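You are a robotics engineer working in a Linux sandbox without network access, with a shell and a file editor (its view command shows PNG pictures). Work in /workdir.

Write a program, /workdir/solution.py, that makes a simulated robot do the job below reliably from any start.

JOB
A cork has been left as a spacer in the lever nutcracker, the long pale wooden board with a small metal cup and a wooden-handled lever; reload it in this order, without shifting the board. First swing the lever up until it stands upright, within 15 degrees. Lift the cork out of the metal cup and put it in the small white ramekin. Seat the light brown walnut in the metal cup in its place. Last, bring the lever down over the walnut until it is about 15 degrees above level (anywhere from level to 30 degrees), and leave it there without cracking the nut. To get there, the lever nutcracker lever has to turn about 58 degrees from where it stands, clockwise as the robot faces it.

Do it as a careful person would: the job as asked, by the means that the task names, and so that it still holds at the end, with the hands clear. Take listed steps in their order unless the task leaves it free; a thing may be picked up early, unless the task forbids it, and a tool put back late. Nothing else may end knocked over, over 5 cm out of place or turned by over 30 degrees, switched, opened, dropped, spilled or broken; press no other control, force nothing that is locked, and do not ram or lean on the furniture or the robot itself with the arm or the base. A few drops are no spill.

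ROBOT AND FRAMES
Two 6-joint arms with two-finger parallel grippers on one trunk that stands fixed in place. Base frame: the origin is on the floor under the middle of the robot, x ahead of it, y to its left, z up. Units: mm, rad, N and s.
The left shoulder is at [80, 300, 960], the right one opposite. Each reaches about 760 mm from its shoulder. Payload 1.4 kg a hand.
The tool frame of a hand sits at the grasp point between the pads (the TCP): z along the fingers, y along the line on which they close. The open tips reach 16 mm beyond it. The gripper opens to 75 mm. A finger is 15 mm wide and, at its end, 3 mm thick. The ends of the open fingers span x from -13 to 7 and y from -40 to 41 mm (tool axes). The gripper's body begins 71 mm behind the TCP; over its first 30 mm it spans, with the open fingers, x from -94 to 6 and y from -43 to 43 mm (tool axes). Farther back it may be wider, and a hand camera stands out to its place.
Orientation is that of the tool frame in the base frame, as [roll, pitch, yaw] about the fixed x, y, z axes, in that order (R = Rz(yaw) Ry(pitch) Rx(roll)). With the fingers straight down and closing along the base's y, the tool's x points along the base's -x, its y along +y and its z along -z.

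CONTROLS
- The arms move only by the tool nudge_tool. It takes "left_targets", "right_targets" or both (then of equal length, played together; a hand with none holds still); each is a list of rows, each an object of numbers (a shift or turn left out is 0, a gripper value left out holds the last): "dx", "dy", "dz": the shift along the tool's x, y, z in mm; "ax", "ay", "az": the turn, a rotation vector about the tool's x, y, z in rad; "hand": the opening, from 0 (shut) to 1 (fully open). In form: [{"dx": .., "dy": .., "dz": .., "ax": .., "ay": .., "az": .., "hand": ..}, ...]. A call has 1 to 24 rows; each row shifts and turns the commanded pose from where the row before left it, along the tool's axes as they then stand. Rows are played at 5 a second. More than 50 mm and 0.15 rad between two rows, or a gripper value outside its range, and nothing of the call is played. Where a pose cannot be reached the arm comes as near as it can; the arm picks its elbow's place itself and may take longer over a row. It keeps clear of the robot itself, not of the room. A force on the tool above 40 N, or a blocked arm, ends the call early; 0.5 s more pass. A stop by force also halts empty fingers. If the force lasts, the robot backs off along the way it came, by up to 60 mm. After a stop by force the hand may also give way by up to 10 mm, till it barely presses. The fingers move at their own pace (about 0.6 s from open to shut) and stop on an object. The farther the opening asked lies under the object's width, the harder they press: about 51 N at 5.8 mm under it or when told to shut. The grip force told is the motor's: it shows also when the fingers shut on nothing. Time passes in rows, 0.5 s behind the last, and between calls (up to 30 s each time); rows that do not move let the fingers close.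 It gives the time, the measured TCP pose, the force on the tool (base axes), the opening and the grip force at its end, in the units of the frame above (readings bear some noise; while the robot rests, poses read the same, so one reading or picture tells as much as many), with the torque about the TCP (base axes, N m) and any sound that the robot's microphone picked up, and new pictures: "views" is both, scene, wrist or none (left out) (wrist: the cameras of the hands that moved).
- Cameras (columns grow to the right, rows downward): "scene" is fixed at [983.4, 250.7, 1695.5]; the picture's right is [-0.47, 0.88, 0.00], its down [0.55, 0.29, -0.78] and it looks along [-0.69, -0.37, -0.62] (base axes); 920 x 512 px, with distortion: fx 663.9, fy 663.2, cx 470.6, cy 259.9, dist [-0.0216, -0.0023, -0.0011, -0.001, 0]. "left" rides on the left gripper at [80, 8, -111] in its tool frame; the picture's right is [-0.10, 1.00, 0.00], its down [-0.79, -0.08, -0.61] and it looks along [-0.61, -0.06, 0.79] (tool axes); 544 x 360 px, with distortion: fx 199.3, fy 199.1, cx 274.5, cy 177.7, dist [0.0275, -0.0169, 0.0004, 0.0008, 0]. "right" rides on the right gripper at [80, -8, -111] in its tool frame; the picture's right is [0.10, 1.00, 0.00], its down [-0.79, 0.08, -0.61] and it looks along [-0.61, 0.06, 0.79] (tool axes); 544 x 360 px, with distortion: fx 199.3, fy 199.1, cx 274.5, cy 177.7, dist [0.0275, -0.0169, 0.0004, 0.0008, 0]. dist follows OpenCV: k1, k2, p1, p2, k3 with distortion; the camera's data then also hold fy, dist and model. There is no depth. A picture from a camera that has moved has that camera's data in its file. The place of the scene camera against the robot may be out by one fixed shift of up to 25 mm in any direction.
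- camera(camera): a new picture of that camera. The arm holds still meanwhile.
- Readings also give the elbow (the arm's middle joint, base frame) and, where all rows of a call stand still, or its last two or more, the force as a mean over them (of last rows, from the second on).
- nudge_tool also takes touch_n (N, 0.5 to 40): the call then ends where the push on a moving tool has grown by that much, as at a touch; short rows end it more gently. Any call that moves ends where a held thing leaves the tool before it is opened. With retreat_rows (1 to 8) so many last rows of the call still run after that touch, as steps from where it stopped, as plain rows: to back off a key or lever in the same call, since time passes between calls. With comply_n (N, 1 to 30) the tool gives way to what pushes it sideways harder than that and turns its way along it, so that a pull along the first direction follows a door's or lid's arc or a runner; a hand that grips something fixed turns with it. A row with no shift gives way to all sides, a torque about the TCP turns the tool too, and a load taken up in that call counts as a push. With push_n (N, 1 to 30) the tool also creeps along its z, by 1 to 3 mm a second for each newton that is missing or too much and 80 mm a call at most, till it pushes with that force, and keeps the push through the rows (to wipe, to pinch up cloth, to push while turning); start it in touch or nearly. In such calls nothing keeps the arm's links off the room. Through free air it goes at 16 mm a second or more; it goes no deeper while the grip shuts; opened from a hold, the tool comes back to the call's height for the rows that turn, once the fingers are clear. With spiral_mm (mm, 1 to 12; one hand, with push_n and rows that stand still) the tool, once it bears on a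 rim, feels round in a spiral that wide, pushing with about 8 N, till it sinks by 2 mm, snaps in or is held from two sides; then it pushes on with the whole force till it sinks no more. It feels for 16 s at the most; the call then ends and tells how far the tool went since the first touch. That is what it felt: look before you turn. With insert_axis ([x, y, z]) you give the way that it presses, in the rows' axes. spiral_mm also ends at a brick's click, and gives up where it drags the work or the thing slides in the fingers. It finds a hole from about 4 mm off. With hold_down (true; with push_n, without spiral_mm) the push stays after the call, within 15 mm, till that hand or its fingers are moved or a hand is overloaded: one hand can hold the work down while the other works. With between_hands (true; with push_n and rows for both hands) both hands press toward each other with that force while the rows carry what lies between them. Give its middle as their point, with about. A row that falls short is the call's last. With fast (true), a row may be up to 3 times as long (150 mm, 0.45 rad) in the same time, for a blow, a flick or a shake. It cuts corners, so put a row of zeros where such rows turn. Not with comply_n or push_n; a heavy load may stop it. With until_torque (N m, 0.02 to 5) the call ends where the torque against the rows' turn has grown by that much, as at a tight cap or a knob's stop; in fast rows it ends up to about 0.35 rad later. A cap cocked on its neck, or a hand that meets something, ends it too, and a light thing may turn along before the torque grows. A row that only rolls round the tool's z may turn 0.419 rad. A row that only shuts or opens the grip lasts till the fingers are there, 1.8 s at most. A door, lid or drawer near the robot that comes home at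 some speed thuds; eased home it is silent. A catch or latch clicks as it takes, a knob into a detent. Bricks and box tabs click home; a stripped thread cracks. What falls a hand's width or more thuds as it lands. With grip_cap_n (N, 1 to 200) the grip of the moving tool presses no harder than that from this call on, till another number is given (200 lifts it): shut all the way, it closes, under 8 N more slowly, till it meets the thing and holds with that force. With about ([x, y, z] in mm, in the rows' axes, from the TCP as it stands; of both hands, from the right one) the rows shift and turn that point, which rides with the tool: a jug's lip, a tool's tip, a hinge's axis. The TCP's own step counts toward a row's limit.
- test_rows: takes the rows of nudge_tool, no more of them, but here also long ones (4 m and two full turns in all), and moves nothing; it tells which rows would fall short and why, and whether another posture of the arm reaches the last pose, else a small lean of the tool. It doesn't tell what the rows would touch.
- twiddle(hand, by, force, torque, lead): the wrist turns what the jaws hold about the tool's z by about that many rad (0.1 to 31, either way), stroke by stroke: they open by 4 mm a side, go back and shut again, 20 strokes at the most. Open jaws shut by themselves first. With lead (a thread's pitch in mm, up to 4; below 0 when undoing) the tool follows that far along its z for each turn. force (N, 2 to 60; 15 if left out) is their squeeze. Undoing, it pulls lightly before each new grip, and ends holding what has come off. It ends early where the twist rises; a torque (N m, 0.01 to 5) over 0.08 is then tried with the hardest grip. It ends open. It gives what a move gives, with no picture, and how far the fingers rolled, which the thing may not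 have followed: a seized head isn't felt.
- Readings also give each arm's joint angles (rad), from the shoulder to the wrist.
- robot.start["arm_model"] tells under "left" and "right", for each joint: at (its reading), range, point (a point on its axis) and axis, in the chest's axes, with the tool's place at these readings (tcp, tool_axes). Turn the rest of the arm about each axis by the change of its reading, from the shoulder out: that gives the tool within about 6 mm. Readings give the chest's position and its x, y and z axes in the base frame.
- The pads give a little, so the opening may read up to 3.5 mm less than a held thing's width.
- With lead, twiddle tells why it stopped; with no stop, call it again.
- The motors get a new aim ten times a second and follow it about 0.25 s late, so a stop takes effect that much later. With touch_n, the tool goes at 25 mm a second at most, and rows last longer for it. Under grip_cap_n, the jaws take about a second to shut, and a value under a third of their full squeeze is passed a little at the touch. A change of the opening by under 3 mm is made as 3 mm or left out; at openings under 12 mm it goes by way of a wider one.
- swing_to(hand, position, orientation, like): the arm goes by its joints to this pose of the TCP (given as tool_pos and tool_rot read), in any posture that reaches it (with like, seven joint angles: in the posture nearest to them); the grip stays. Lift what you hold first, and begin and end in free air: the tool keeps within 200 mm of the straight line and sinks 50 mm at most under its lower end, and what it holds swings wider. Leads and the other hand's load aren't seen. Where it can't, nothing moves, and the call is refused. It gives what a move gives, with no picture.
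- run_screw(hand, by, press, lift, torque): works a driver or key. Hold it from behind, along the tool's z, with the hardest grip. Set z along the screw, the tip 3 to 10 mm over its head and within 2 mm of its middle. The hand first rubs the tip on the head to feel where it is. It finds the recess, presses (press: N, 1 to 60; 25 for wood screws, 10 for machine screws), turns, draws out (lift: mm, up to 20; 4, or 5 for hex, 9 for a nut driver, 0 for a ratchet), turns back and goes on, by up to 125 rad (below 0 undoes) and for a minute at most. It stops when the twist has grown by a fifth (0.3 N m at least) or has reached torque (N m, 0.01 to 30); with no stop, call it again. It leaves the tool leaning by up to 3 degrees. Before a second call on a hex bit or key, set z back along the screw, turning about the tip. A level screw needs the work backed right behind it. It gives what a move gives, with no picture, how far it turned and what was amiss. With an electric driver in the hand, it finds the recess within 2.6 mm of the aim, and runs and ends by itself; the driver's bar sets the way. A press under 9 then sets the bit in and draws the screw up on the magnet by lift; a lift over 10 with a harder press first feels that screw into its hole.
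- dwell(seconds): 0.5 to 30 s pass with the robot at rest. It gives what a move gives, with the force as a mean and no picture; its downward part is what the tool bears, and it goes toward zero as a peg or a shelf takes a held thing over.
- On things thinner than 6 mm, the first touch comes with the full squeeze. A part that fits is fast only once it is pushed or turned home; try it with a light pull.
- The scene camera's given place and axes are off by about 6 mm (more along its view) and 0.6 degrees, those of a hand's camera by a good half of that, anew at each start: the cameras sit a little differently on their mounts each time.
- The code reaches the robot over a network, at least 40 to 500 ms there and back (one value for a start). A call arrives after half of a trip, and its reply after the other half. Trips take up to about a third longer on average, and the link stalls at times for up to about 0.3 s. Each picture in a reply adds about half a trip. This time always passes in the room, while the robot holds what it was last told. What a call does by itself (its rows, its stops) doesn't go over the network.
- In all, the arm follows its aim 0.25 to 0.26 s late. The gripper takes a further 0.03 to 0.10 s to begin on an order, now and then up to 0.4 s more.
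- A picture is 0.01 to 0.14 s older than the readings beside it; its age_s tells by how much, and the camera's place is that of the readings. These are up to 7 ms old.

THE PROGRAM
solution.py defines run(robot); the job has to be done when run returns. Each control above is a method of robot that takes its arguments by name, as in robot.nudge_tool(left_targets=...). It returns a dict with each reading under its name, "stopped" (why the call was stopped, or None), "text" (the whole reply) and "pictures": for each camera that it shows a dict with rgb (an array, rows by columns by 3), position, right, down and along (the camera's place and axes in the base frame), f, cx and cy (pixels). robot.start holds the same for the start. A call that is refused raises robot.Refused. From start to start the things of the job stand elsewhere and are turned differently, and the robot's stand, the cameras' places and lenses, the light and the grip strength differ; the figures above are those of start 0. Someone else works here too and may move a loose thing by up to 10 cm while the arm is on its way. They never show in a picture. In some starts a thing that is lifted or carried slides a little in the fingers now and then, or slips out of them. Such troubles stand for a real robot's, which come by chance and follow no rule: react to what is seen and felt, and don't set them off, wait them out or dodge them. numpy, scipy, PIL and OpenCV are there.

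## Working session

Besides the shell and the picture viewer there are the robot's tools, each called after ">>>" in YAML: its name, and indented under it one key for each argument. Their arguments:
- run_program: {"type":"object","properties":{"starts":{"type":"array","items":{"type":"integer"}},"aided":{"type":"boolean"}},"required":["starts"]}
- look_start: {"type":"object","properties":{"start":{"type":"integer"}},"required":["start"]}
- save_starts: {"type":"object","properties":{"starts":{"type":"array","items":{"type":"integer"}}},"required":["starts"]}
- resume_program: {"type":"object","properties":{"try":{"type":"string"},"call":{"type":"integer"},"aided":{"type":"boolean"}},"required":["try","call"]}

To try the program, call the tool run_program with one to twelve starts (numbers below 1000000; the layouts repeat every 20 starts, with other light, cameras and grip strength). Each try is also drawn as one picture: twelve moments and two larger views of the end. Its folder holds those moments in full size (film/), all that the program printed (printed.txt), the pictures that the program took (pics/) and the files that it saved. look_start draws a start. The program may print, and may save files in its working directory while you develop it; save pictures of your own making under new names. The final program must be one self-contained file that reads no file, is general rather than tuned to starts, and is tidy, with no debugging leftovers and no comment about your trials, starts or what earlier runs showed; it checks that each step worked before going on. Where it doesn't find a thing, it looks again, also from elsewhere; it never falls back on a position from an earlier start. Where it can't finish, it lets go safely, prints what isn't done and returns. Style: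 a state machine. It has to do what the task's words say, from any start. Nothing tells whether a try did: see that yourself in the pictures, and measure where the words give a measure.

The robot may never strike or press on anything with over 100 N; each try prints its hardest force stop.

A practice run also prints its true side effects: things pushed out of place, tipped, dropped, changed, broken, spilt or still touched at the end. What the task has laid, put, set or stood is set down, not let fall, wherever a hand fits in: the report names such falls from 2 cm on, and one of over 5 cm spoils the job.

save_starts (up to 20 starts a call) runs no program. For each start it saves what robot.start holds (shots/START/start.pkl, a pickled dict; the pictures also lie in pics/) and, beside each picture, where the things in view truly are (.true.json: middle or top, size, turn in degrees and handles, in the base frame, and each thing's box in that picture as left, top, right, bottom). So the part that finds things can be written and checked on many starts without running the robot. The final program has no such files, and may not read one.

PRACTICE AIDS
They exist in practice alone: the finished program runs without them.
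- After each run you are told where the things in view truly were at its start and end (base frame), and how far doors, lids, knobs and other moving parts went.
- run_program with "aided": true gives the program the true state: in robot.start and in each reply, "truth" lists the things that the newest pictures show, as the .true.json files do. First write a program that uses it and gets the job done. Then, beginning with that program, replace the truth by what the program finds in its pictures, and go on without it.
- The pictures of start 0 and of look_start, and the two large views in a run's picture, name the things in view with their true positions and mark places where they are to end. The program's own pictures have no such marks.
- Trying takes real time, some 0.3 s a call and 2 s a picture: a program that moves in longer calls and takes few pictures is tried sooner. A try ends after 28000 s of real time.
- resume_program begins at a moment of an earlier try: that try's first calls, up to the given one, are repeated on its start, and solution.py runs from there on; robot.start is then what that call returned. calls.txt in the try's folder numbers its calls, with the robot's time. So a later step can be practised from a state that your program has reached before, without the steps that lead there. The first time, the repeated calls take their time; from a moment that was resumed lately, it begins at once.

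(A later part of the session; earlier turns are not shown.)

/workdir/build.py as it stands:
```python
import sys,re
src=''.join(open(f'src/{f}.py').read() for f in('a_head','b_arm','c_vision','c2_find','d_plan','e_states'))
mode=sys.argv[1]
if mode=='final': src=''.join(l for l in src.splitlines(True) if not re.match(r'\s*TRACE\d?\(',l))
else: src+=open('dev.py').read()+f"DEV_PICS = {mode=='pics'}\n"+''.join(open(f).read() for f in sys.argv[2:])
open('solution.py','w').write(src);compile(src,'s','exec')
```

>>> run_program:
  starts: [1006,2027,3048,4069,5090,6111,7132,8153,9174,10195,11216,12237]

```text
start 1006: the program ran to its end; ended at 351 s after 194 calls; force stops 0; side effects: none; picture: runs/018_start1006/film.png
truly, at the start (base frame, mm): lever nutcracker lever middle [560.0, -137.0, 1046.0], turned to -30.0 degrees (shut -95.0, open 6.0); bottle cork middle [560.0, -231.0, 955.0], turned 90.0 degrees; ramekin middle [556.0, 123.0, 933.0], turned 57.0 degrees; walnut middle [398.0, -268.0, 924.0], turned -78.0 degrees; nutcracker cup top [560.0, -231.0, 935.0], turned 180.0 degrees; lever nutcracker middle [560.0, -151.0, 945.0], turned 180.0 degrees; top baking drawer middle [587.0, 400.0, 781.0], slid to 0.0 (shut 0.0, open 430.0); bench cloth middle [498.0, 572.0, 911.0], its own corners [[607.0, 479.0, 911.0], [592.0, 676.0, 911.0], [394.0, 662.0, 911.0], [409.0, 465.0, 911.0]], 100% lying open; lime middle [520.0, -523.0, 933.0], turned 90.0 degrees; third baking drawer middle [586.0, 400.0, 636.0], slid to 0.0 (shut 0.0, open 430.0); bowl cupboard left door middle [390.0, -151.0, 511.0], turned to 0.0 degrees (shut 0.0, open 95.0)
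truly, at the end (base frame, mm): lever nutcracker lever middle [561.0, -122.0, 1009.0], turned to -15.1 degrees (shut -95.0, open 6.0); bottle cork middle [557.0, 129.0, 934.0], turned 163.0 degrees; ramekin middle [555.0, 123.0, 933.0], turned 57.0 degrees; walnut middle [566.0, -232.0, 949.0], turned -2.0 degrees; nutcracker cup top [562.0, -231.0, 935.0], turned -179.0 degrees; lever nutcracker middle [561.0, -151.0, 945.0], turned -179.0 degrees; lime middle [520.0, -523.0, 933.0], turned 90.0 degrees; kitchen scale tare button middle [684.0, 345.0, 929.0], slid to -0.0 (shut 0.0, open 2.0)
truly, parts that move: lever nutcracker lever turns from -95 (shut) to 6 (open) degrees: -30 at the start, -93.5 to -15.1 on the way, -15.1 at the end; top baking drawer slides from 0 (shut) to 430 (open) mm: 0 at the start, 0 to 0 on the way, 0 at the end; third baking drawer slides from 0 (shut) to 430 (open) mm: 0 at the start, 0 to 0 on the way, 0 at the end; bowl cupboard left door turns from 0 (shut) to 95 (open) degrees: 0 at the start, 0 to 0 on the way, 0 at the end; kitchen scale tare button slides from 0 (shut) to 2 (open) mm: -0 at the start, -0 to -0 on the way, -0 at the end; hand coffee mill crank turns from 0 (shut) to 360 (open) degrees: -0 at the start, -0 to -0 on the way, -0 at the end; lever orange press lever turns from -80 (shut) to 16 (open) degrees: -80 at the start, -80 to -80 on the way, -80 at the end

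start 2027: the program ran to its end; ended at 410 s after 193 calls; force stops 0; side effects: none; picture: runs/018_start2027/film.png
truly, at the start (base frame, mm): lever nutcracker lever middle [560.0, -62.0, 1046.0], turned to -30.0 degrees (shut -95.0, open 6.0); bottle cork middle [560.0, -156.0, 955.0], turned 90.0 degrees; ramekin middle [548.0, 149.0, 933.0], turned 61.0 degrees; walnut middle [422.0, -182.0, 924.0], turned 63.0 degrees; nutcracker cup top [560.0, -156.0, 935.0], turned 180.0 degrees; lime middle [520.0, -448.0, 933.0], turned 90.0 degrees; top baking drawer middle [587.0, 450.0, 781.0], slid to 0.0 (shut 0.0, open 430.0); lever nutcracker middle [560.0, -76.0, 945.0], turned 180.0 degrees; bench cloth middle [498.0, 622.0, 911.0], its own corners [[607.0, 529.0, 911.0], [592.0, 726.0, 911.0], [394.0, 712.0, 911.0], [409.0, 515.0, 911.0]], 100% lying open; kitchen scale tare button middle [684.0, 395.0, 929.0], slid to -0.0 (shut 0.0, open 2.0); third baking drawer middle [586.0, 450.0, 636.0], slid to 0.0 (shut 0.0, open 430.0); medium mixing bowl middle [552.0, -327.0, 557.0], turned -94.0 degrees; juice glass middle [690.0, -458.0, 953.0], turned 90.0 degrees; bowl cupboard left door middle [390.0, -101.0, 511.0], turned to 0.0 degrees (shut 0.0, open 95.0); bowl cupboard right door middle [390.0, -499.0, 511.0], turned to 0.0 degrees (shut 0.0, open 95.0)
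truly, at the end (base frame, mm): lever nutcracker lever middle [560.0, -48.0, 1013.0], turned to -16.5 degrees (shut -95.0, open 6.0); bottle cork middle [548.0, 151.0, 934.0], turned 109.0 degrees; ramekin middle [548.0, 149.0, 933.0], turned 61.0 degrees; walnut middle [562.0, -157.0, 949.0], turned 129.0 degrees; nutcracker cup top [560.0, -156.0, 935.0], turned -180.0 degrees; lever nutcracker middle [560.0, -76.0, 945.0], turned -180.0 degrees; lime middle [520.0, -448.0, 933.0], turned 90.0 degrees; hand coffee mill crank middle [801.0, 160.0, 1108.0], turned to -0.0 degrees (shut 0.0, open 360.0); kitchen scale tare button middle [684.0, 395.0, 929.0], slid to -0.0 (shut 0.0, open 2.0)
truly, parts that move: lever nutcracker lever turns from -95 (shut) to 6 (open) degrees: -30 at the start, -94.1 to -16.5 on the way, -16.5 at the end; top baking drawer slides from 0 (shut) to 430 (open) mm: 0 at the start, 0 to 0 on the way, 0 at the end; kitchen scale tare button slides from 0 (shut) to 2 (open) mm: -0 at the start, -0 to -0 on the way, -0 at the end; third baking drawer slides from 0 (shut) to 430 (open) mm: 0 at the start, 0 to 0 on the way, 0 at the end; bowl cupboard left door turns from 0 (shut) to 95 (open) degrees: 0 at the start, 0 to 0 on the way, 0 at the end; bowl cupboard right door turns from 0 (shut) to 95 (open) degrees: 0 at the start, 0 to 0 on the way, 0 at the end; hand coffee mill crank turns from 0 (shut) to 360 (open) degrees: -0 at the start, -0 to -0 on the way, -0 at the end; lever orange press lever turns from -80 (shut) to 16 (open) degrees: -80 at the start, -80 to -80 on the way, -80 at the end

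start 3048: the program ran to its end; ended at 370 s after 205 calls; force stops 0; side effects: none; picture: runs/018_start3048/film.png
truly, at the start (base frame, mm): lever nutcracker lever middle [560.0, -97.0, 1046.0], turned to -30.0 degrees (shut -95.0, open 6.0); bottle cork middle [560.0, -191.0, 955.0], turned 90.0 degrees; ramekin middle [551.0, 138.0, 933.0], turned -38.0 degrees; walnut middle [579.0, -290.0, 924.0], turned 91.0 degrees; nutcracker cup top [560.0, -191.0, 935.0], turned -180.0 degrees; lime middle [520.0, -483.0, 933.0], turned 90.0 degrees; lever nutcracker middle [560.0, -111.0, 945.0], turned -180.0 degrees; top baking drawer middle [587.0, 450.0, 781.0], slid to 0.0 (shut 0.0, open 430.0); bench cloth middle [498.0, 622.0, 911.0], its own corners [[607.0, 529.0, 911.0], [592.0, 726.0, 911.0], [394.0, 712.0, 911.0], [409.0, 515.0, 911.0]], 100% lying open; kitchen scale tare button middle [684.0, 395.0, 929.0], slid to -0.0 (shut 0.0, open 2.0); third baking drawer middle [586.0, 450.0, 636.0], slid to 0.0 (shut 0.0, open 430.0); medium mixing bowl middle [552.0, -327.0, 557.0], turned -94.0 degrees; bowl cupboard left door middle [390.0, -101.0, 511.0], turned to 0.0 degrees (shut 0.0, open 95.0); bowl cupboard right door middle [390.0, -499.0, 511.0], turned to 0.0 degrees (shut 0.0, open 95.0); juice glass middle [690.0, -493.0, 953.0], turned 90.0 degrees
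truly, at the end (base frame, mm): lever nutcracker lever middle [561.0, -83.0, 1011.0], turned to -15.9 degrees (shut -95.0, open 6.0); bottle cork middle [552.0, 143.0, 934.0], turned 161.0 degrees; ramekin middle [550.0, 139.0, 933.0], turned -39.0 degrees; walnut middle [565.0, -194.0, 949.0], turned 106.0 degrees; nutcracker cup top [562.0, -191.0, 935.0], turned -179.0 degrees; lever nutcracker middle [561.0, -111.0, 945.0], turned -179.0 degrees; lime middle [520.0, -483.0, 933.0], turned 90.0 degrees
truly, parts that move: lever nutcracker lever turns from -95 (shut) to 6 (open) degrees: -30 at the start, -95 to -15.9 on the way, -15.9 at the end; top baking drawer slides from 0 (shut) to 430 (open) mm: 0 at the start, 0 to 0 on the way, 0 at the end; kitchen scale tare button slides from 0 (shut) to 2 (open) mm: -0 at the start, -0 to -0 on the way, -0 at the end; third baking drawer slides from 0 (shut) to 430 (open) mm: 0 at the start, 0 to 0 on the way, 0 at the end; bowl cupboard left door turns from 0 (shut) to 95 (open) degrees: 0 at the start, 0 to 0 on the way, 0 at the end; bowl cupboard right door turns from 0 (shut) to 95 (open) degrees: 0 at the start, 0 to 0 on the way, 0 at the end; hand coffee mill crank turns from 0 (shut) to 360 (open) degrees: -0 at the start, -0 to -0 on the way, -0 at the end; lever orange press lever turns from -80 (shut) to 16 (open) degrees: -80 at the start, -80 to -80 on the way, -80 at the end

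start 4069: the program ran to its end; ended at 348 s after 207 calls; force stops 0; side effects: none; picture: runs/018_start4069/film.png
truly, at the start (base frame, mm): lever nutcracker lever middle [560.0, 86.0, 1046.0], turned to -29.9 degrees (shut -95.0, open 6.0); bottle cork middle [560.0, -8.0, 955.0], turned 90.0 degrees; ramekin middle [431.0, 278.0, 933.0], turned -112.0 degrees; walnut middle [475.0, -69.0, 924.0], turned -19.0 degrees; nutcracker cup top [560.0, -8.0, 935.0], turned -180.0 degrees; lime middle [520.0, -300.0, 933.0], turned 90.0 degrees; top baking drawer middle [587.0, 450.0, 781.0], slid to 0.0 (shut 0.0, open 430.0); bench cloth middle [498.0, 622.0, 911.0], its own corners [[607.0, 529.0, 911.0], [592.0, 726.0, 911.0], [394.0, 712.0, 911.0], [409.0, 515.0, 911.0]], 100% lying open; juice glass middle [690.0, -310.0, 953.0], turned 90.0 degrees; third baking drawer middle [586.0, 450.0, 636.0], slid to 0.0 (shut 0.0, open 430.0); kitchen scale tare button middle [684.0, 395.0, 929.0], slid to -0.0 (shut 0.0, open 2.0); lever nutcracker middle [560.0, 72.0, 945.0], turned -180.0 degrees; medium mixing bowl middle [552.0, -327.0, 557.0], turned -94.0 degrees; bowl cupboard right door middle [390.0, -499.0, 511.0], turned to 0.0 degrees (shut 0.0, open 95.0); bowl cupboard left door middle [390.0, -101.0, 511.0], turned to 0.0 degrees (shut 0.0, open 95.0)
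truly, at the end (base frame, mm): lever nutcracker lever middle [560.0, 101.0, 1010.0], turned to -15.4 degrees (shut -95.0, open 6.0); bottle cork middle [442.0, 276.0, 934.0], turned 159.0 degrees; ramekin middle [431.0, 278.0, 933.0], turned -112.0 degrees; walnut middle [558.0, -5.0, 951.0], turned -113.0 degrees; nutcracker cup top [560.0, -8.0, 935.0], turned -180.0 degrees; lime middle [520.0, -300.0, 933.0], turned 90.0 degrees; lever nutcracker middle [560.0, 72.0, 945.0], turned -180.0 degrees; juice glass middle [690.0, -310.0, 953.0], turned 90.0 degrees; hand coffee mill crank middle [801.0, 160.0, 1108.0], turned to -0.0 degrees (shut 0.0, open 360.0)
truly, parts that move: lever nutcracker lever turns from -95 (shut) to 6 (open) degrees: -29.9 at the start, -94.9 to -15.4 on the way, -15.4 at the end; top baking drawer slides from 0 (shut) to 430 (open) mm: 0 at the start, 0 to 0 on the way, 0 at the end; third baking drawer slides from 0 (shut) to 430 (open) mm: 0 at the start, 0 to 0 on the way, 0 at the end; kitchen scale tare button slides from 0 (shut) to 2 (open) mm: -0 at the start, -0 to -0 on the way, -0 at the end; bowl cupboard right door turns from 0 (shut) to 95 (open) degrees: 0 at the start, 0 to 0 on the way, 0 at the end; bowl cupboard left door turns from 0 (shut) to 95 (open) degrees: 0 at the start, 0 to 0 on the way, 0 at the end; hand coffee mill crank turns from 0 (shut) to 360 (open) degrees: -0 at the start, -0 to -0 on the way, -0 at the end

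start 5090: the program ran to its end; ended at 387 s after 204 calls; force stops 0; side effects: none; picture: runs/018_start5090/film.png
truly, at the start (base frame, mm): lever nutcracker lever middle [560.0, -53.0, 1046.0], turned to -30.0 degrees (shut -95.0, open 6.0); bottle cork middle [560.0, -147.0, 955.0], turned 90.0 degrees; ramekin middle [446.0, 83.0, 933.0], turned -65.0 degrees; walnut middle [460.0, -357.0, 924.0], turned -126.0 degrees; nutcracker cup top [560.0, -147.0, 935.0], turned -180.0 degrees; lime middle [520.0, -439.0, 933.0], turned 90.0 degrees; top baking drawer middle [587.0, 450.0, 781.0], slid to 0.0 (shut 0.0, open 430.0); lever nutcracker middle [560.0, -67.0, 945.0], turned -180.0 degrees; bench cloth middle [498.0, 622.0, 911.0], its own corners [[607.0, 529.0, 911.0], [592.0, 726.0, 911.0], [394.0, 712.0, 911.0], [409.0, 515.0, 911.0]], 100% lying open; kitchen scale tare button middle [684.0, 395.0, 929.0], slid to -0.0 (shut 0.0, open 2.0); third baking drawer middle [586.0, 450.0, 636.0], slid to 0.0 (shut 0.0, open 430.0); medium mixing bowl middle [552.0, -327.0, 557.0], turned -94.0 degrees; juice glass middle [690.0, -449.0, 953.0], turned 90.0 degrees; bowl cupboard left door middle [390.0, -101.0, 511.0], turned to 0.0 degrees (shut 0.0, open 95.0); bowl cupboard right door middle [390.0, -499.0, 511.0], turned to 0.0 degrees (shut 0.0, open 95.0)
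truly, at the end (base frame, mm): lever nutcracker lever middle [560.0, -41.0, 1019.0], turned to -18.7 degrees (shut -95.0, open 6.0); bottle cork middle [445.0, 83.0, 934.0], turned 171.0 degrees; ramekin middle [446.0, 83.0, 933.0], turned -65.0 degrees; walnut middle [564.0, -149.0, 949.0], turned -30.0 degrees; nutcracker cup top [560.0, -147.0, 935.0], turned 180.0 degrees; lever nutcracker middle [560.0, -67.0, 945.0], turned 180.0 degrees; lime middle [520.0, -439.0, 933.0], turned 90.0 degrees; hand coffee mill crank middle [801.0, 160.0, 1108.0], turned to -0.0 degrees (shut 0.0, open 360.0); kitchen scale tare button middle [684.0, 395.0, 929.0], slid to -0.0 (shut 0.0, open 2.0)
truly, parts that move: lever nutcracker lever turns from -95 (shut) to 6 (open) degrees: -30 at the start, -94.7 to -18.7 on the way, -18.7 at the end; top baking drawer slides from 0 (shut) to 430 (open) mm: 0 at the start, 0 to 0 on the way, 0 at the end; kitchen scale tare button slides from 0 (shut) to 2 (open) mm: -0 at the start, -0 to -0 on the way, -0 at the end; third baking drawer slides from 0 (shut) to 430 (open) mm: 0 at the start, 0 to 0 on the way, 0 at the end; bowl cupboard left door turns from 0 (shut) to 95 (open) degrees: 0 at the start, 0 to 0 on the way, 0 at the end; bowl cupboard right door turns from 0 (shut) to 95 (open) degrees: 0 at the start, 0 to 0 on the way, 0 at the end; hand coffee mill crank turns from 0 (shut) to 360 (open) degrees: -0 at the start, -0 to -0 on the way, -0 at the end; lever orange press lever turns from -80 (shut) to 16 (open) degrees: -80 at the start, -80 to -80 on the way, -80 at the end

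start 6111: the program ran to its end; ended at 390 s after 196 calls; force stops 0; side effects: none; picture: runs/018_start6111/film.png
truly, at the start (base frame, mm): lever nutcracker lever middle [510.0, -90.0, 1046.0], turned to -29.8 degrees (shut -95.0, open 6.0); bottle cork middle [510.0, -184.0, 955.0], turned 90.0 degrees; ramekin middle [516.0, 131.0, 933.0], turned -113.0 degrees; walnut middle [425.0, -210.0, 924.0], turned 137.0 degrees; nutcracker cup top [510.0, -184.0, 935.0], turned 180.0 degrees; lime middle [470.0, -476.0, 933.0], turned 90.0 degrees; kitchen scale tare button middle [634.0, 395.0, 929.0], slid to -0.0 (shut 0.0, open 2.0); bench cloth middle [448.0, 622.0, 911.0], its own corners [[557.0, 529.0, 911.0], [542.0, 726.0, 911.0], [344.0, 712.0, 911.0], [359.0, 515.0, 911.0]], 100% lying open; top baking drawer middle [537.0, 450.0, 781.0], slid to 0.0 (shut 0.0, open 430.0); juice glass middle [640.0, -486.0, 953.0], turned 90.0 degrees; coffee mill drawer middle [728.0, 230.0, 950.0], turned -90.0 degrees
truly, at the end (base frame, mm): lever nutcracker lever middle [511.0, -75.0, 1011.0], turned to -15.7 degrees (shut -95.0, open 6.0); bottle cork middle [522.0, 138.0, 934.0], turned 173.0 degrees; ramekin middle [516.0, 131.0, 933.0], turned -113.0 degrees; walnut middle [512.0, -181.0, 950.0], turned 157.0 degrees; nutcracker cup top [511.0, -184.0, 935.0], turned -180.0 degrees; lever nutcracker middle [511.0, -104.0, 945.0], turned -180.0 degrees; lime middle [470.0, -476.0, 933.0], turned 90.0 degrees; hand coffee mill crank middle [751.0, 160.0, 1108.0], turned to -0.0 degrees (shut 0.0, open 360.0); kitchen scale tare button middle [634.0, 395.0, 929.0], slid to -0.0 (shut 0.0, open 2.0); coffee mill drawer middle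 [728.0, 230.0, 950.0], turned -90.0 degrees
truly, parts that move: lever nutcracker lever turns from -95 (shut) to 6 (open) degrees: -29.8 at the start, -94 to -15.7 on the way, -15.7 at the end; kitchen scale tare button slides from 0 (shut) to 2 (open) mm: -0 at the start, -0 to -0 on the way, -0 at the end; top baking drawer slides from 0 (shut) to 430 (open) mm: 0 at the start, 0 to 0 on the way, 0 at the end; hand coffee mill crank turns from 0 (shut) to 360 (open) degrees: -0 at the start, -0 to -0 on the way, -0 at the end; lever orange press lever turns from -80 (shut) to 16 (open) degrees: -80 at the start, -80 to -80 on the way, -80 at the end; third baking drawer slides from 0 (shut) to 430 (open) mm: 0 at the start, 0 to 0 on the way, 0 at the end; bowl cupboard left door turns from 0 (shut) to 95 (open) degrees: 0 at the start, 0 to 0 on the way, 0 at the end

start 7132: the program ran to its end; ended at 386 s after 200 calls; force stops 0; side effects: none; picture: runs/018_start7132/film.png
truly, at the start (base frame, mm): lever nutcracker lever middle [560.0, -48.0, 1046.0], turned to -30.0 degrees (shut -95.0, open 6.0); bottle cork middle [560.0, -142.0, 955.0], turned 90.0 degrees; ramekin middle [466.0, 196.0, 933.0], turned -40.0 degrees; walnut middle [430.0, -326.0, 924.0], turned -88.0 degrees; nutcracker cup top [560.0, -142.0, 935.0], turned 180.0 degrees; lime middle [520.0, -434.0, 933.0], turned 90.0 degrees; top baking drawer middle [587.0, 450.0, 781.0], slid to 0.0 (shut 0.0, open 430.0); lever nutcracker middle [560.0, -62.0, 945.0], turned 180.0 degrees; bench cloth middle [498.0, 622.0, 911.0], its own corners [[607.0, 529.0, 911.0], [592.0, 726.0, 911.0], [394.0, 712.0, 911.0], [409.0, 515.0, 911.0]], 100% lying open; kitchen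 scale tare button middle [684.0, 395.0, 929.0], slid to -0.0 (shut 0.0, open 2.0); third baking drawer middle [586.0, 450.0, 636.0], slid to 0.0 (shut 0.0, open 430.0); medium mixing bowl middle [552.0, -327.0, 557.0], turned -94.0 degrees; juice glass middle [690.0, -444.0, 953.0], turned 90.0 degrees; bowl cupboard right door middle [390.0, -499.0, 511.0], turned to 0.0 degrees (shut 0.0, open 95.0); bowl cupboard left door middle [390.0, -101.0, 511.0], turned to 0.0 degrees (shut 0.0, open 95.0)
truly, at the end (base frame, mm): lever nutcracker lever middle [560.0, -35.0, 1018.0], turned to -18.4 degrees (shut -95.0, open 6.0); bottle cork middle [461.0, 197.0, 934.0], turned 120.0 degrees; ramekin middle [466.0, 196.0, 933.0], turned -40.0 degrees; walnut middle [562.0, -145.0, 950.0], turned -1.0 degrees; nutcracker cup top [560.0, -142.0, 935.0], turned -180.0 degrees; lever nutcracker middle [560.0, -62.0, 945.0], turned -180.0 degrees; lime middle [520.0, -434.0, 933.0], turned 90.0 degrees; hand coffee mill crank middle [801.0, 160.0, 1108.0], turned to -0.0 degrees (shut 0.0, open 360.0); kitchen scale tare button middle [684.0, 395.0, 929.0], slid to -0.0 (shut 0.0, open 2.0)
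truly, parts that move: lever nutcracker lever turns from -95 (shut) to 6 (open) degrees: -30 at the start, -93.4 to -18.4 on the way, -18.4 at the end; top baking drawer slides from 0 (shut) to 430 (open) mm: 0 at the start, 0 to 0 on the way, 0 at the end; kitchen scale tare button slides from 0 (shut) to 2 (open) mm: -0 at the start, -0 to -0 on the way, -0 at the end; third baking drawer slides from 0 (shut) to 430 (open) mm: 0 at the start, 0 to 0 on the way, 0 at the end; bowl cupboard right door turns from 0 (shut) to 95 (open) degrees: 0 at the start, 0 to 0 on the way, 0 at the end; bowl cupboard left door turns from 0 (shut) to 95 (open) degrees: 0 at the start, 0 to 0 on the way, 0 at the end; hand coffee mill crank turns from 0 (shut) to 360 (open) degrees: -0 at the start, -0 to -0 on the way, -0 at the end; lever orange press lever turns from -80 (shut) to 16 (open) degrees: -80 at the start, -80 to -80 on the way, -80 at the end

start 8153: the program ran to its end; ended at 376 s after 198 calls; force stops 0; side effects: none; picture: runs/018_start8153/film.png
truly, at the start (base frame, mm): lever nutcracker lever middle [560.0, -78.0, 1046.0], turned to -30.0 degrees (shut -95.0, open 6.0); bottle cork middle [560.0, -172.0, 955.0], turned 90.0 degrees; ramekin middle [518.0, 185.0, 933.0], turned -98.0 degrees; walnut middle [424.0, -307.0, 924.0], turned 68.0 degrees; nutcracker cup top [560.0, -172.0, 935.0], turned 180.0 degrees; lime middle [520.0, -464.0, 933.0], turned 90.0 degrees; lever nutcracker middle [560.0, -92.0, 945.0], turned 180.0 degrees; top baking drawer middle [587.0, 450.0, 781.0], slid to 0.0 (shut 0.0, open 430.0); bench cloth middle [498.0, 622.0, 911.0], its own corners [[607.0, 529.0, 911.0], [592.0, 726.0, 911.0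], [394.0, 712.0, 911.0], [409.0, 515.0, 911.0]], 100% lying open; kitchen scale tare button middle [684.0, 395.0, 929.0], slid to -0.0 (shut 0.0, open 2.0); third baking drawer middle [586.0, 450.0, 636.0], slid to 0.0 (shut 0.0, open 430.0); medium mixing bowl middle [552.0, -327.0, 557.0], turned -94.0 degrees; juice glass middle [690.0, -474.0, 953.0], turned 90.0 degrees; bowl cupboard left door middle [390.0, -101.0, 511.0], turned to 0.0 degrees (shut 0.0, open 95.0); bowl cupboard right door middle [390.0, -499.0, 511.0], turned to 0.0 degrees (shut 0.0, open 95.0)
truly, at the end (base frame, mm): lever nutcracker lever middle [560.0, -64.0, 1013.0], turned to -16.6 degrees (shut -95.0, open 6.0); bottle cork middle [524.0, 187.0, 934.0], turned 119.0 degrees; ramekin middle [518.0, 185.0, 933.0], turned -98.0 degrees; walnut middle [563.0, -173.0, 949.0], turned 149.0 degrees; nutcracker cup top [561.0, -172.0, 935.0], turned -180.0 degrees; lever nutcracker middle [561.0, -92.0, 945.0], turned -180.0 degrees; lime middle [520.0, -464.0, 933.0], turned 90.0 degrees; hand coffee mill crank middle [801.0, 160.0, 1108.0], turned to -0.0 degrees (shut 0.0, open 360.0)
truly, parts that move: lever nutcracker lever turns from -95 (shut) to 6 (open) degrees: -30 at the start, -93.8 to -16.6 on the way, -16.6 at the end; top baking drawer slides from 0 (shut) to 430 (open) mm: 0 at the start, 0 to 0 on the way, 0 at the end; kitchen scale tare button slides from 0 (shut) to 2 (open) mm: -0 at the start, -0 to -0 on the way, -0 at the end; third baking drawer slides from 0 (shut) to 430 (open) mm: 0 at the start, 0 to 0 on the way, 0 at the end; bowl cupboard left door turns from 0 (shut) to 95 (open) degrees: 0 at the start, 0 to 0 on the way, 0 at the end; bowl cupboard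 right door turns from 0 (shut) to 95 (open) degrees: 0 at the start, 0 to 0 on the way, 0 at the end; hand coffee mill crank turns from 0 (shut) to 360 (open) degrees: -0 at the start, -0 to -0 on the way, -0 at the end; lever orange press lever turns from -80 (shut) to 16 (open) degrees: -80 at the start, -80 to -80 on the way, -80 at the end

start 9174: the program ran to its end; ended at 348 s after 198 calls; force stops 0; side effects: none; picture: runs/018_start9174/film.png
truly, at the start (base frame, mm): lever nutcracker lever middle [510.0, 86.0, 1046.0], turned to -29.9 degrees (shut -95.0, open 6.0); bottle cork middle [510.0, -8.0, 955.0], turned 90.0 degrees; ramekin middle [545.0, 375.0, 933.0], turned 92.0 degrees; walnut middle [378.0, -133.0, 924.0], turned 92.0 degrees; nutcracker cup top [510.0, -8.0, 935.0], turned -180.0 degrees; lime middle [470.0, -300.0, 933.0], turned 90.0 degrees; lever nutcracker middle [510.0, 72.0, 945.0], turned -180.0 degrees; kitchen scale tare button middle [634.0, 395.0, 929.0], slid to -0.0 (shut 0.0, open 2.0); bench cloth middle [448.0, 622.0, 911.0], its own corners [[557.0, 529.0, 911.0], [542.0, 726.0, 911.0], [344.0, 712.0, 911.0], [359.0, 515.0, 911.0]], 100% lying open; top baking drawer middle [537.0, 450.0, 781.0], slid to 0.0 (shut 0.0, open 430.0); coffee mill drawer middle [728.0, 230.0, 950.0], turned -90.0 degrees; juice glass middle [640.0, -310.0, 953.0], turned 90.0 degrees; kitchen scale middle [720.0, 450.0, 919.0], turned -90.0 degrees
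truly, at the end (base frame, mm): lever nutcracker lever middle [510.0, 100.0, 1013.0], turned to -16.7 degrees (shut -95.0, open 6.0); bottle cork middle [552.0, 376.0, 934.0], turned -180.0 degrees; ramekin middle [545.0, 375.0, 933.0], turned 92.0 degrees; walnut middle [512.0, -8.0, 949.0], turned 138.0 degrees; nutcracker cup top [510.0, -8.0, 935.0], turned -180.0 degrees; lime middle [470.0, -300.0, 933.0], turned 90.0 degrees; lever nutcracker middle [510.0, 72.0, 945.0], turned -180.0 degrees; juice glass middle [640.0, -310.0, 953.0], turned 90.0 degrees; hand coffee mill crank middle [751.0, 160.0, 1108.0], turned to -0.0 degrees (shut 0.0, open 360.0); kitchen scale tare button middle [634.0, 395.0, 929.0], slid to -0.0 (shut 0.0, open 2.0); coffee mill drawer middle [728.0, 230.0, 950.0], turned -90.0 degrees; hand coffee mill middle [750.0, 230.0, 995.0], turned -90.0 degrees
truly, parts that move: lever nutcracker lever turns from -95 (shut) to 6 (open) degrees: -29.9 at the start, -94.2 to -16.7 on the way, -16.7 at the end; kitchen scale tare button slides from 0 (shut) to 2 (open) mm: -0 at the start, -0 to -0 on the way, -0 at the end; top baking drawer slides from 0 (shut) to 430 (open) mm: 0 at the start, 0 to 0 on the way, 0 at the end; hand coffee mill crank turns from 0 (shut) to 360 (open) degrees: -0 at the start, -0 to -0 on the way, -0 at the end; third baking drawer slides from 0 (shut) to 430 (open) mm: 0 at the start, 0 to 0 on the way, 0 at the end; stand mixer beater turns from 0 (shut) to 180 (open) degrees: 0 at the start, 0 to 0 on the way, 0 at the end; bowl cupboard left door turns from 0 (shut) to 95 (open) degrees: 0 at the start, 0 to 0 on the way, 0 at the end

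start 10195: the program ran to its end; ended at 356 s after 196 calls; force stops 0; side effects: none; picture: runs/018_start10195/film.png
truly, at the start (base frame, mm): lever nutcracker lever middle [560.0, 54.0, 1046.0], turned to -29.9 degrees (shut -95.0, open 6.0); bottle cork middle [560.0, -40.0, 955.0], turned 90.0 degrees; ramekin middle [581.0, 257.0, 933.0], turned -81.0 degrees; walnut middle [510.0, -240.0, 924.0], turned -13.0 degrees; nutcracker cup top [560.0, -40.0, 935.0], turned -180.0 degrees; lime middle [520.0, -332.0, 933.0], turned 90.0 degrees; lever nutcracker middle [560.0, 40.0, 945.0], turned -180.0 degrees; top baking drawer middle [587.0, 550.0, 781.0], slid to 0.0 (shut 0.0, open 430.0); juice glass middle [690.0, -342.0, 953.0], turned 90.0 degrees; bowl cupboard right door middle [390.0, -399.0, 511.0], turned to 0.0 degrees (shut 0.0, open 95.0); kitchen scale tare button middle [684.0, 495.0, 929.0], slid to -0.0 (shut 0.0, open 2.0)
truly, at the end (base frame, mm): lever nutcracker lever middle [560.0, 69.0, 1011.0], turned to -15.8 degrees (shut -95.0, open 6.0); bottle cork middle [593.0, 257.0, 934.0], turned 157.0 degrees; ramekin middle [581.0, 257.0, 933.0], turned -81.0 degrees; walnut middle [564.0, -39.0, 949.0], turned 83.0 degrees; nutcracker cup top [560.0, -40.0, 935.0], turned -180.0 degrees; lime middle [520.0, -332.0, 933.0], turned 90.0 degrees; lever nutcracker middle [560.0, 41.0, 945.0], turned -180.0 degrees; juice glass middle [690.0, -342.0, 953.0], turned 90.0 degrees; hand coffee mill crank middle [801.0, 260.0, 1108.0], turned to -0.0 degrees (shut 0.0, open 360.0)
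truly, parts that move: lever nutcracker lever turns from -95 (shut) to 6 (open) degrees: -29.9 at the start, -94.9 to -15.8 on the way, -15.8 at the end; top baking drawer slides from 0 (shut) to 430 (open) mm: 0 at the start, 0 to 0 on the way, 0 at the end; bowl cupboard right door turns from 0 (shut) to 95 (open) degrees: 0 at the start, 0 to 0 on the way, 0 at the end; kitchen scale tare button slides from 0 (shut) to 2 (open) mm: -0 at the start, -0 to -0 on the way, -0 at the end; hand coffee mill crank turns from 0 (shut) to 360 (open) degrees: -0 at the start, -0 to -0 on the way, -0 at the end; lever orange press lever turns from -80 (shut) to 16 (open) degrees: -80 at the start, -80 to -80 on the way, -80 at the end

start 11216: the program ran to its end; ended at 388 s after 204 calls; force stops 0; side effects: none; picture: runs/018_start11216/film.png
truly, at the start (base frame, mm): lever nutcracker lever middle [560.0, 86.0, 1046.0], turned to -30.0 degrees (shut -95.0, open 6.0); bottle cork middle [560.0, -8.0, 955.0], turned 90.0 degrees; ramekin middle [550.0, 307.0, 933.0], turned -15.0 degrees; walnut middle [449.0, -19.0, 924.0], turned 25.0 degrees; nutcracker cup top [560.0, -8.0, 935.0], turned 180.0 degrees; lime middle [520.0, -300.0, 933.0], turned 90.0 degrees; top baking drawer middle [587.0, 450.0, 781.0], slid to 0.0 (shut 0.0, open 430.0); lever nutcracker middle [560.0, 72.0, 945.0], turned 180.0 degrees; bench cloth middle [498.0, 622.0, 911.0], its own corners [[607.0, 529.0, 911.0], [592.0, 726.0, 911.0], [394.0, 712.0, 911.0], [409.0, 515.0, 911.0]], 100% lying open; juice glass middle [690.0, -310.0, 953.0], turned 90.0 degrees; kitchen scale tare button middle [684.0, 395.0, 929.0], slid to -0.0 (shut 0.0, open 2.0); third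 baking drawer middle [586.0, 450.0, 636.0], slid to 0.0 (shut 0.0, open 430.0); medium mixing bowl middle [552.0, -327.0, 557.0], turned -94.0 degrees; bowl cupboard right door middle [390.0, -499.0, 511.0], turned to 0.0 degrees (shut 0.0, open 95.0); bowl cupboard left door middle [390.0, -101.0, 511.0], turned to 0.0 degrees (shut 0.0, open 95.0)
truly, at the end (base frame, mm): lever nutcracker lever middle [560.0, 100.0, 1014.0], turned to -16.7 degrees (shut -95.0, open 6.0); bottle cork middle [562.0, 306.0, 934.0], turned 159.0 degrees; ramekin middle [550.0, 307.0, 933.0], turned -15.0 degrees; walnut middle [562.0, -9.0, 949.0], turned 127.0 degrees; nutcracker cup top [560.0, -8.0, 935.0], turned -180.0 degrees; lime middle [520.0, -300.0, 933.0], turned 90.0 degrees; lever nutcracker middle [560.0, 73.0, 945.0], turned -180.0 degrees; juice glass middle [690.0, -310.0, 953.0], turned 90.0 degrees
truly, parts that move: lever nutcracker lever turns from -95 (shut) to 6 (open) degrees: -30 at the start, -94.6 to -16.7 on the way, -16.7 at the end; top baking drawer slides from 0 (shut) to 430 (open) mm: 0 at the start, 0 to 0 on the way, 0 at the end; kitchen scale tare button slides from 0 (shut) to 2 (open) mm: -0 at the start, -0 to -0 on the way, -0 at the end; third baking drawer slides from 0 (shut) to 430 (open) mm: 0 at the start, 0 to 0 on the way, 0 at the end; bowl cupboard right door turns from 0 (shut) to 95 (open) degrees: 0 at the start, 0 to 0 on the way, 0 at the end; bowl cupboard left door turns from 0 (shut) to 95 (open) degrees: 0 at the start, 0 to 0 on the way, 0 at the end; hand coffee mill crank turns from 0 (shut) to 360 (open) degrees: -0 at the start, -0 to -0 on the way, -0 at the end

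start 12237: the program ran to its end; ended at 411 s after 249 calls; force stops 0; side effects: none; picture: runs/018_start12237/film.png
truly, at the start (base frame, mm): lever nutcracker lever middle [660.0, -62.0, 1046.0], turned to -30.0 degrees (shut -95.0, open 6.0); bottle cork middle [660.0, -156.0, 955.0], turned 90.0 degrees; ramekin middle [578.0, 213.0, 933.0], turned -138.0 degrees; walnut middle [570.0, -296.0, 924.0], turned -124.0 degrees; nutcracker cup top [660.0, -156.0, 935.0], turned 180.0 degrees; lime middle [620.0, -448.0, 933.0], turned 90.0 degrees; top baking drawer middle [687.0, 450.0, 781.0], slid to 0.0 (shut 0.0, open 430.0); lever nutcracker middle [660.0, -76.0, 945.0], turned 180.0 degrees; bench cloth middle [598.0, 622.0, 911.0], its own corners [[707.0, 529.0, 911.0], [692.0, 726.0, 911.0], [494.0, 712.0, 911.0], [509.0, 515.0, 911.0]], 100% lying open; kitchen scale tare button middle [784.0, 395.0, 929.0], slid to -0.0 (shut 0.0, open 2.0); third baking drawer middle [686.0, 450.0, 636.0], slid to 0.0 (shut 0.0, open 430.0); medium mixing bowl middle [652.0, -327.0, 557.0], turned -94.0 degrees; juice glass middle [790.0, -458.0, 953.0], turned 90.0 degrees; bowl cupboard right door middle [490.0, -499.0, 511.0], turned to 0.0 degrees (shut 0.0, open 95.0); bowl cupboard left door middle [490.0, -101.0, 511.0], turned to 0.0 degrees (shut 0.0, open 95.0)
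truly, at the end (base frame, mm): lever nutcracker lever middle [660.0, -49.0, 1019.0], turned to -18.7 degrees (shut -95.0, open 6.0); bottle cork middle [585.0, 213.0, 934.0], turned -176.0 degrees; ramekin middle [578.0, 213.0, 933.0], turned -138.0 degrees; walnut middle [661.0, -155.0, 949.0], turned -82.0 degrees; nutcracker cup top [660.0, -156.0, 935.0], turned -180.0 degrees; lever nutcracker middle [660.0, -76.0, 945.0], turned -180.0 degrees; lime middle [620.0, -448.0, 933.0], turned 90.0 degrees
truly, parts that move: lever nutcracker lever turns from -95 (shut) to 6 (open) degrees: -30 at the start, -94.6 to -18.7 on the way, -18.7 at the end; top baking drawer slides from 0 (shut) to 430 (open) mm: 0 at the start, 0 to 0 on the way, 0 at the end; kitchen scale tare button slides from 0 (shut) to 2 (open) mm: -0 at the start, -0 to -0 on the way, -0 at the end; third baking drawer slides from 0 (shut) to 430 (open) mm: 0 at the start, 0 to 0 on the way, 0 at the end; bowl cupboard right door turns from 0 (shut) to 95 (open) degrees: 0 at the start, 0 to 0 on the way, 0 at the end; bowl cupboard left door turns from 0 (shut) to 95 (open) degrees: 0 at the start, 0 to 0 on the way, 0 at the end; hand coffee mill crank turns from 0 (shut) to 360 (open) degrees: -0 at the start, -0 to -0 on the way, -0 at the end; lever orange press lever turns from -80 (shut) to 16 (open) degrees: -80 at the start, -80 to -80 on the way, -80 at the end
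```

```bash
cd /workdir; cp -r src src_v5; for d in runs/018_*; do echo "== $d $(cat $d/printed.txt)"; grep -E "SETBACK|REPLY|correction" $d/log.txt | cut -c1-200; grep "=====" $d/log.txt | awk '{printf "%s ", substr($3,1,4)}'; echo; grep -E "\] match" $d/log.txt | awk '{printf "%s:%s ", substr($3,1,1), $NF}'; echo;  grep -E "\] board" $d/log.txt | awk '{printf "%s/%s ", $4,$5}'; echo; grep -E "\] mouth" $d/log.txt | awk '{printf "%s ", $NF}'; echo; done
```

```text
== runs/018_start1006 
[158] correction [-0. -0. -3.] [ 8.7  0.4 12.4] [0. 0. 1.]
[231] correction [0.3 0.8 4.3] [-1.6  1.8 11.1] [ 0.2 -0.9 -0.5]
PREP SURV RAIS PICK PUT PICK PUT LOWE SURV 
r:0.91 w:0.92 c:0.65 c:0.73 r:0.87 r:0.72 r:0.85 w:0.90 w:0.90 w:0.58 r:0.92 w:0.88 
0.95/112 0.96/28 0.97/99 0.95/67 0.95/56 0.85/9 0.48/6 1.00/112 0.94/73 0.94/61 0.96/55 0.97/54 0.96/51 0.97/97 0.00/0 0.96/102 
16.31 4.84 
== runs/018_start10195 
[163] correction [-0.  -0.   2.3] [ 7.8  0.6 17.9] [ 0.3 -0.   1. ]
[236] correction [-2.  -2.3  0.2] [-4.1 -1.5  8.5] [ 0.3 -0.8 -0.5]
PREP SURV RAIS PICK PUT PICK PUT LOWE SURV 
r:0.89 w:0.97 c:0.66 c:0.69 r:0.65 r:0.68 r:0.75 w:0.89 w:0.89 w:0.59 r:0.84 w:0.90 
0.93/75 0.84/42 0.97/56 0.97/34 1.00/34 0.99/93 0.87/79 1.00/96 1.00/83 1.00/65 0.91/68 1.00/57 0.91/61 0.98/87 0.00/0 0.94/88 
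21.82 27.90 
== runs/018_start11216 
[185] correction [-0.  -0.  -3.7] [ 6.8 -0.7 15.1] [-0.  0.  1.]
[261] correction [ 0.5 -0.8  0.4] [-2.7  0.9  7.2] [ 0.1 -0.9 -0.5]
PREP SURV RAIS PICK PUT PICK PUT LOWE SURV 
r:0.87 w:0.97 c:0.69 c:0.69 r:0.74 r:0.75 r:0.76 w:0.89 w:0.88 w:0.79 r:0.86 w:0.86 
0.98/98 0.94/41 0.97/96 0.99/39 0.99/34 0.94/93 0.95/78 0.99/99 0.92/79 0.87/67 1.00/68 0.97/70 1.00/78 0.97/92 0.00/0 0.95/90 
21.82 23.96 
== runs/018_start12237 
[161] correction [0.  0.  2.8] [11.1  0.1 15.4] [0.1 0.1 1. ]
[222] correction [-0. -0.  1.] [ 5.9 -0.1 19. ] [-0.  0.  1.]
[286] correction [-2.2 -0.2  3.6] [-1.7  0.1 11.3] [ 0.6 -0.7 -0.3]
PREP SURV RAIS PICK PUT PICK PUT PICK PUT LOWE SURV 
r:0.94 w:0.98 c:0.64 c:0.70 c:0.80 c:0.81 c:0.82 r:0.75 r:0.74 r:0.89 w:0.90 w:0.90 w:0.46 r:0.93 w:0.90 
0.99/72 0.97/32 0.98/55 0.92/52 0.94/54 1.00/41 1.00/33 1.00/39 0.95/65 0.98/51 1.00/111 1.00/107 1.00/112 0.94/31 0.85/14 0.94/77 0.97/71 0.95/82 1.00/86 0.00/0 0.98/64 
15.97 9.45 
== runs/018_start2027 
[188] correction [-0.  -0.   1.9] [11.   0.  15.3] [ 0.2 -0.1  1. ]
[273] correction [-0.1 -1.9  3.8] [-3.9  1.9 10.5] [ 0.3 -0.8 -0.5]
PREP SURV RAIS PICK PUT PICK PUT LOWE SURV 
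r:0.86 w:0.96 c:0.65 c:0.74 r:0.70 r:0.61 r:0.72 w:0.90 w:0.90 w:0.83 r:0.89 w:0.89 
1.00/113 0.90/34 0.99/113 0.96/59 0.95/48 0.99/105 0.99/89 1.00/113 0.61/42 0.70/34 0.92/59 0.97/56 0.90/59 0.98/90 0.00/0 0.97/89 
15.52 10.35 
== runs/018_start3048 
[170] correction [-0. -0. -5.] [ 8.   0.4 12.1] [0. 0. 1.]
[244] correction [-0.8  2.6  3.9] [ 0.6  1.3 10.9] [ 0.3 -0.8 -0.5]
PREP SURV RAIS PICK PUT PICK PUT LOWE SURV 
r:0.89 w:0.91 c:0.59 c:0.72 r:0.85 r:0.87 r:0.89 w:0.66 w:0.54 w:0.76 r:0.89 w:0.87 
0.98/104 0.86/32 0.97/104 0.85/81 0.83/65 0.90/22 0.92/17 0.98/113 0.95/53 0.97/52 0.98/59 0.98/55 0.86/64 0.98/89 0.00/0 0.98/68 
16.09 3.04 
== runs/018_start4069 
[166] correction [-0.  -0.  -1.6] [ 6.7 -0.1 15. ] [ 0. -0.  1.]
[238] correction [-2.3  2.9  5.3] [ 0.8  1.8 13.6] [-0.   0.1 -1. ]
PREP SURV RAIS PICK PUT PICK PUT LOWE SURV 
r:0.93 w:0.97 c:0.71 c:0.71 r:0.58 r:0.62 r:0.80 w:0.90 w:0.90 w:0.51 r:0.91 w:0.78 
0.94/103 0.96/41 0.94/105 0.97/40 1.00/34 0.72/98 0.71/85 0.95/96 0.68/47 0.83/33 0.97/36 1.00/35 1.00/34 0.96/90 0.00/0 0.92/73 
20.92 19.12 
== runs/018_start5090 
[166] correction [-0.  -0.   4.2] [11.7  0.4 16.4] [0.1 0.1 1. ]
[257] correction [ 0.  -0.8  0.1] [-2.8  0.1  7.2] [ 0.3 -0.8 -0.5]
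PREP SURV RAIS PICK PUT PICK PUT LOWE SURV 
r:0.93 w:0.97 c:0.57 c:0.67 r:0.76 r:0.71 r:0.87 w:0.90 w:0.90 w:0.83 r:0.93 w:0.89 
0.99/102 0.95/38 0.98/99 0.81/67 0.90/62 0.93/64 0.84/56 0.98/86 0.81/73 0.82/63 0.94/57 0.98/56 0.96/55 0.97/102 0.00/0 0.97/78 
10.91 8.32 
== runs/018_start6111 
[180] correction [-0.  -0.  -2.5] [ 8.4  0.5 14.1] [0.  0.1 1. ]
[261] correction [-0.2  1.2  0.6] [-0.9  0.1  7.9] [ 0.2 -0.9 -0.5]
PREP SURV RAIS PICK PUT PICK PUT LOWE SURV 
r:0.83 w:0.97 c:0.69 c:0.70 r:0.89 r:0.74 r:0.70 w:0.89 w:0.89 w:0.74 r:0.81 w:0.84 
0.96/112 0.93/47 0.98/111 0.93/72 0.92/60 0.84/16 0.78/5 1.00/113 0.96/54 0.96/46 0.96/56 0.97/52 0.90/57 0.95/112 0.00/0 0.97/96 
15.75 5.74 
== runs/018_start7132 
[177] correction [-0.   0.  -1.7] [ 7.8 -0.4 11.6] [ 0.2 -0.   1. ]
[257] correction [ 0.4 -0.2  2.1] [-2.2  1.4  8.7] [ 0.3 -0.8 -0.5]
PREP SURV RAIS PICK PUT PICK PUT LOWE SURV 
r:0.96 w:0.97 c:0.68 c:0.77 r:0.89 r:0.72 r:0.89 w:0.90 w:0.90 w:0.73 r:0.95 w:0.87 
0.98/113 0.91/40 0.98/107 0.98/56 0.89/46 0.99/99 0.99/86 0.99/105 0.97/84 0.98/72 0.98/54 0.98/55 0.90/56 0.99/96 0.00/0 0.87/93 
16.54 9.56 
== runs/018_start8153 
[167] correction [-0.   0.  -2.8] [ 5.4 -0.2 14.1] [ 0.2 -0.   1. ]
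[245] correction [ 0.9 -0.8 -0.4] [-2.8  0.8  6.4] [ 0.2 -0.9 -0.5]
PREP SURV RAIS PICK PUT PICK PUT LOWE SURV 
r:0.89 w:0.96 c:0.72 c:0.70 r:0.85 r:0.85 r:0.90 w:0.90 w:0.89 w:0.38 r:0.89 w:0.77 
0.98/98 0.97/39 0.96/100 0.96/58 0.97/41 1.00/95 0.98/79 1.00/111 0.99/75 0.95/74 0.98/56 0.98/54 0.98/50 0.99/94 0.00/0 0.89/85 
15.64 13.16 
== runs/018_start9174 
[161] correction [ 0.  -0.   0.8] [12.2 -0.7 18.3] [0. 0. 1.]
[226] correction [1.7 1.2 0.5] [-0.8  1.8  6.7] [ 0.3 -0.8 -0.5]
PREP SURV RAIS PICK PUT PICK PUT LOWE SURV 
r:0.73 w:0.95 c:0.70 c:0.68 r:0.69 r:0.75 r:0.86 w:0.90 w:0.90 w:0.85 r:0.76 w:0.88 
1.00/113 0.97/39 0.95/102 1.00/38 1.00/34 0.95/45 0.96/32 1.00/35 0.94/41 1.00/38 0.96/56 0.96/55 0.98/53 0.98/106 0.00/0 0.97/95 
18.67 18.34 
```

```bash
cd /workdir && python build.py dev x_trouble.py
```

```text
(no output)
```

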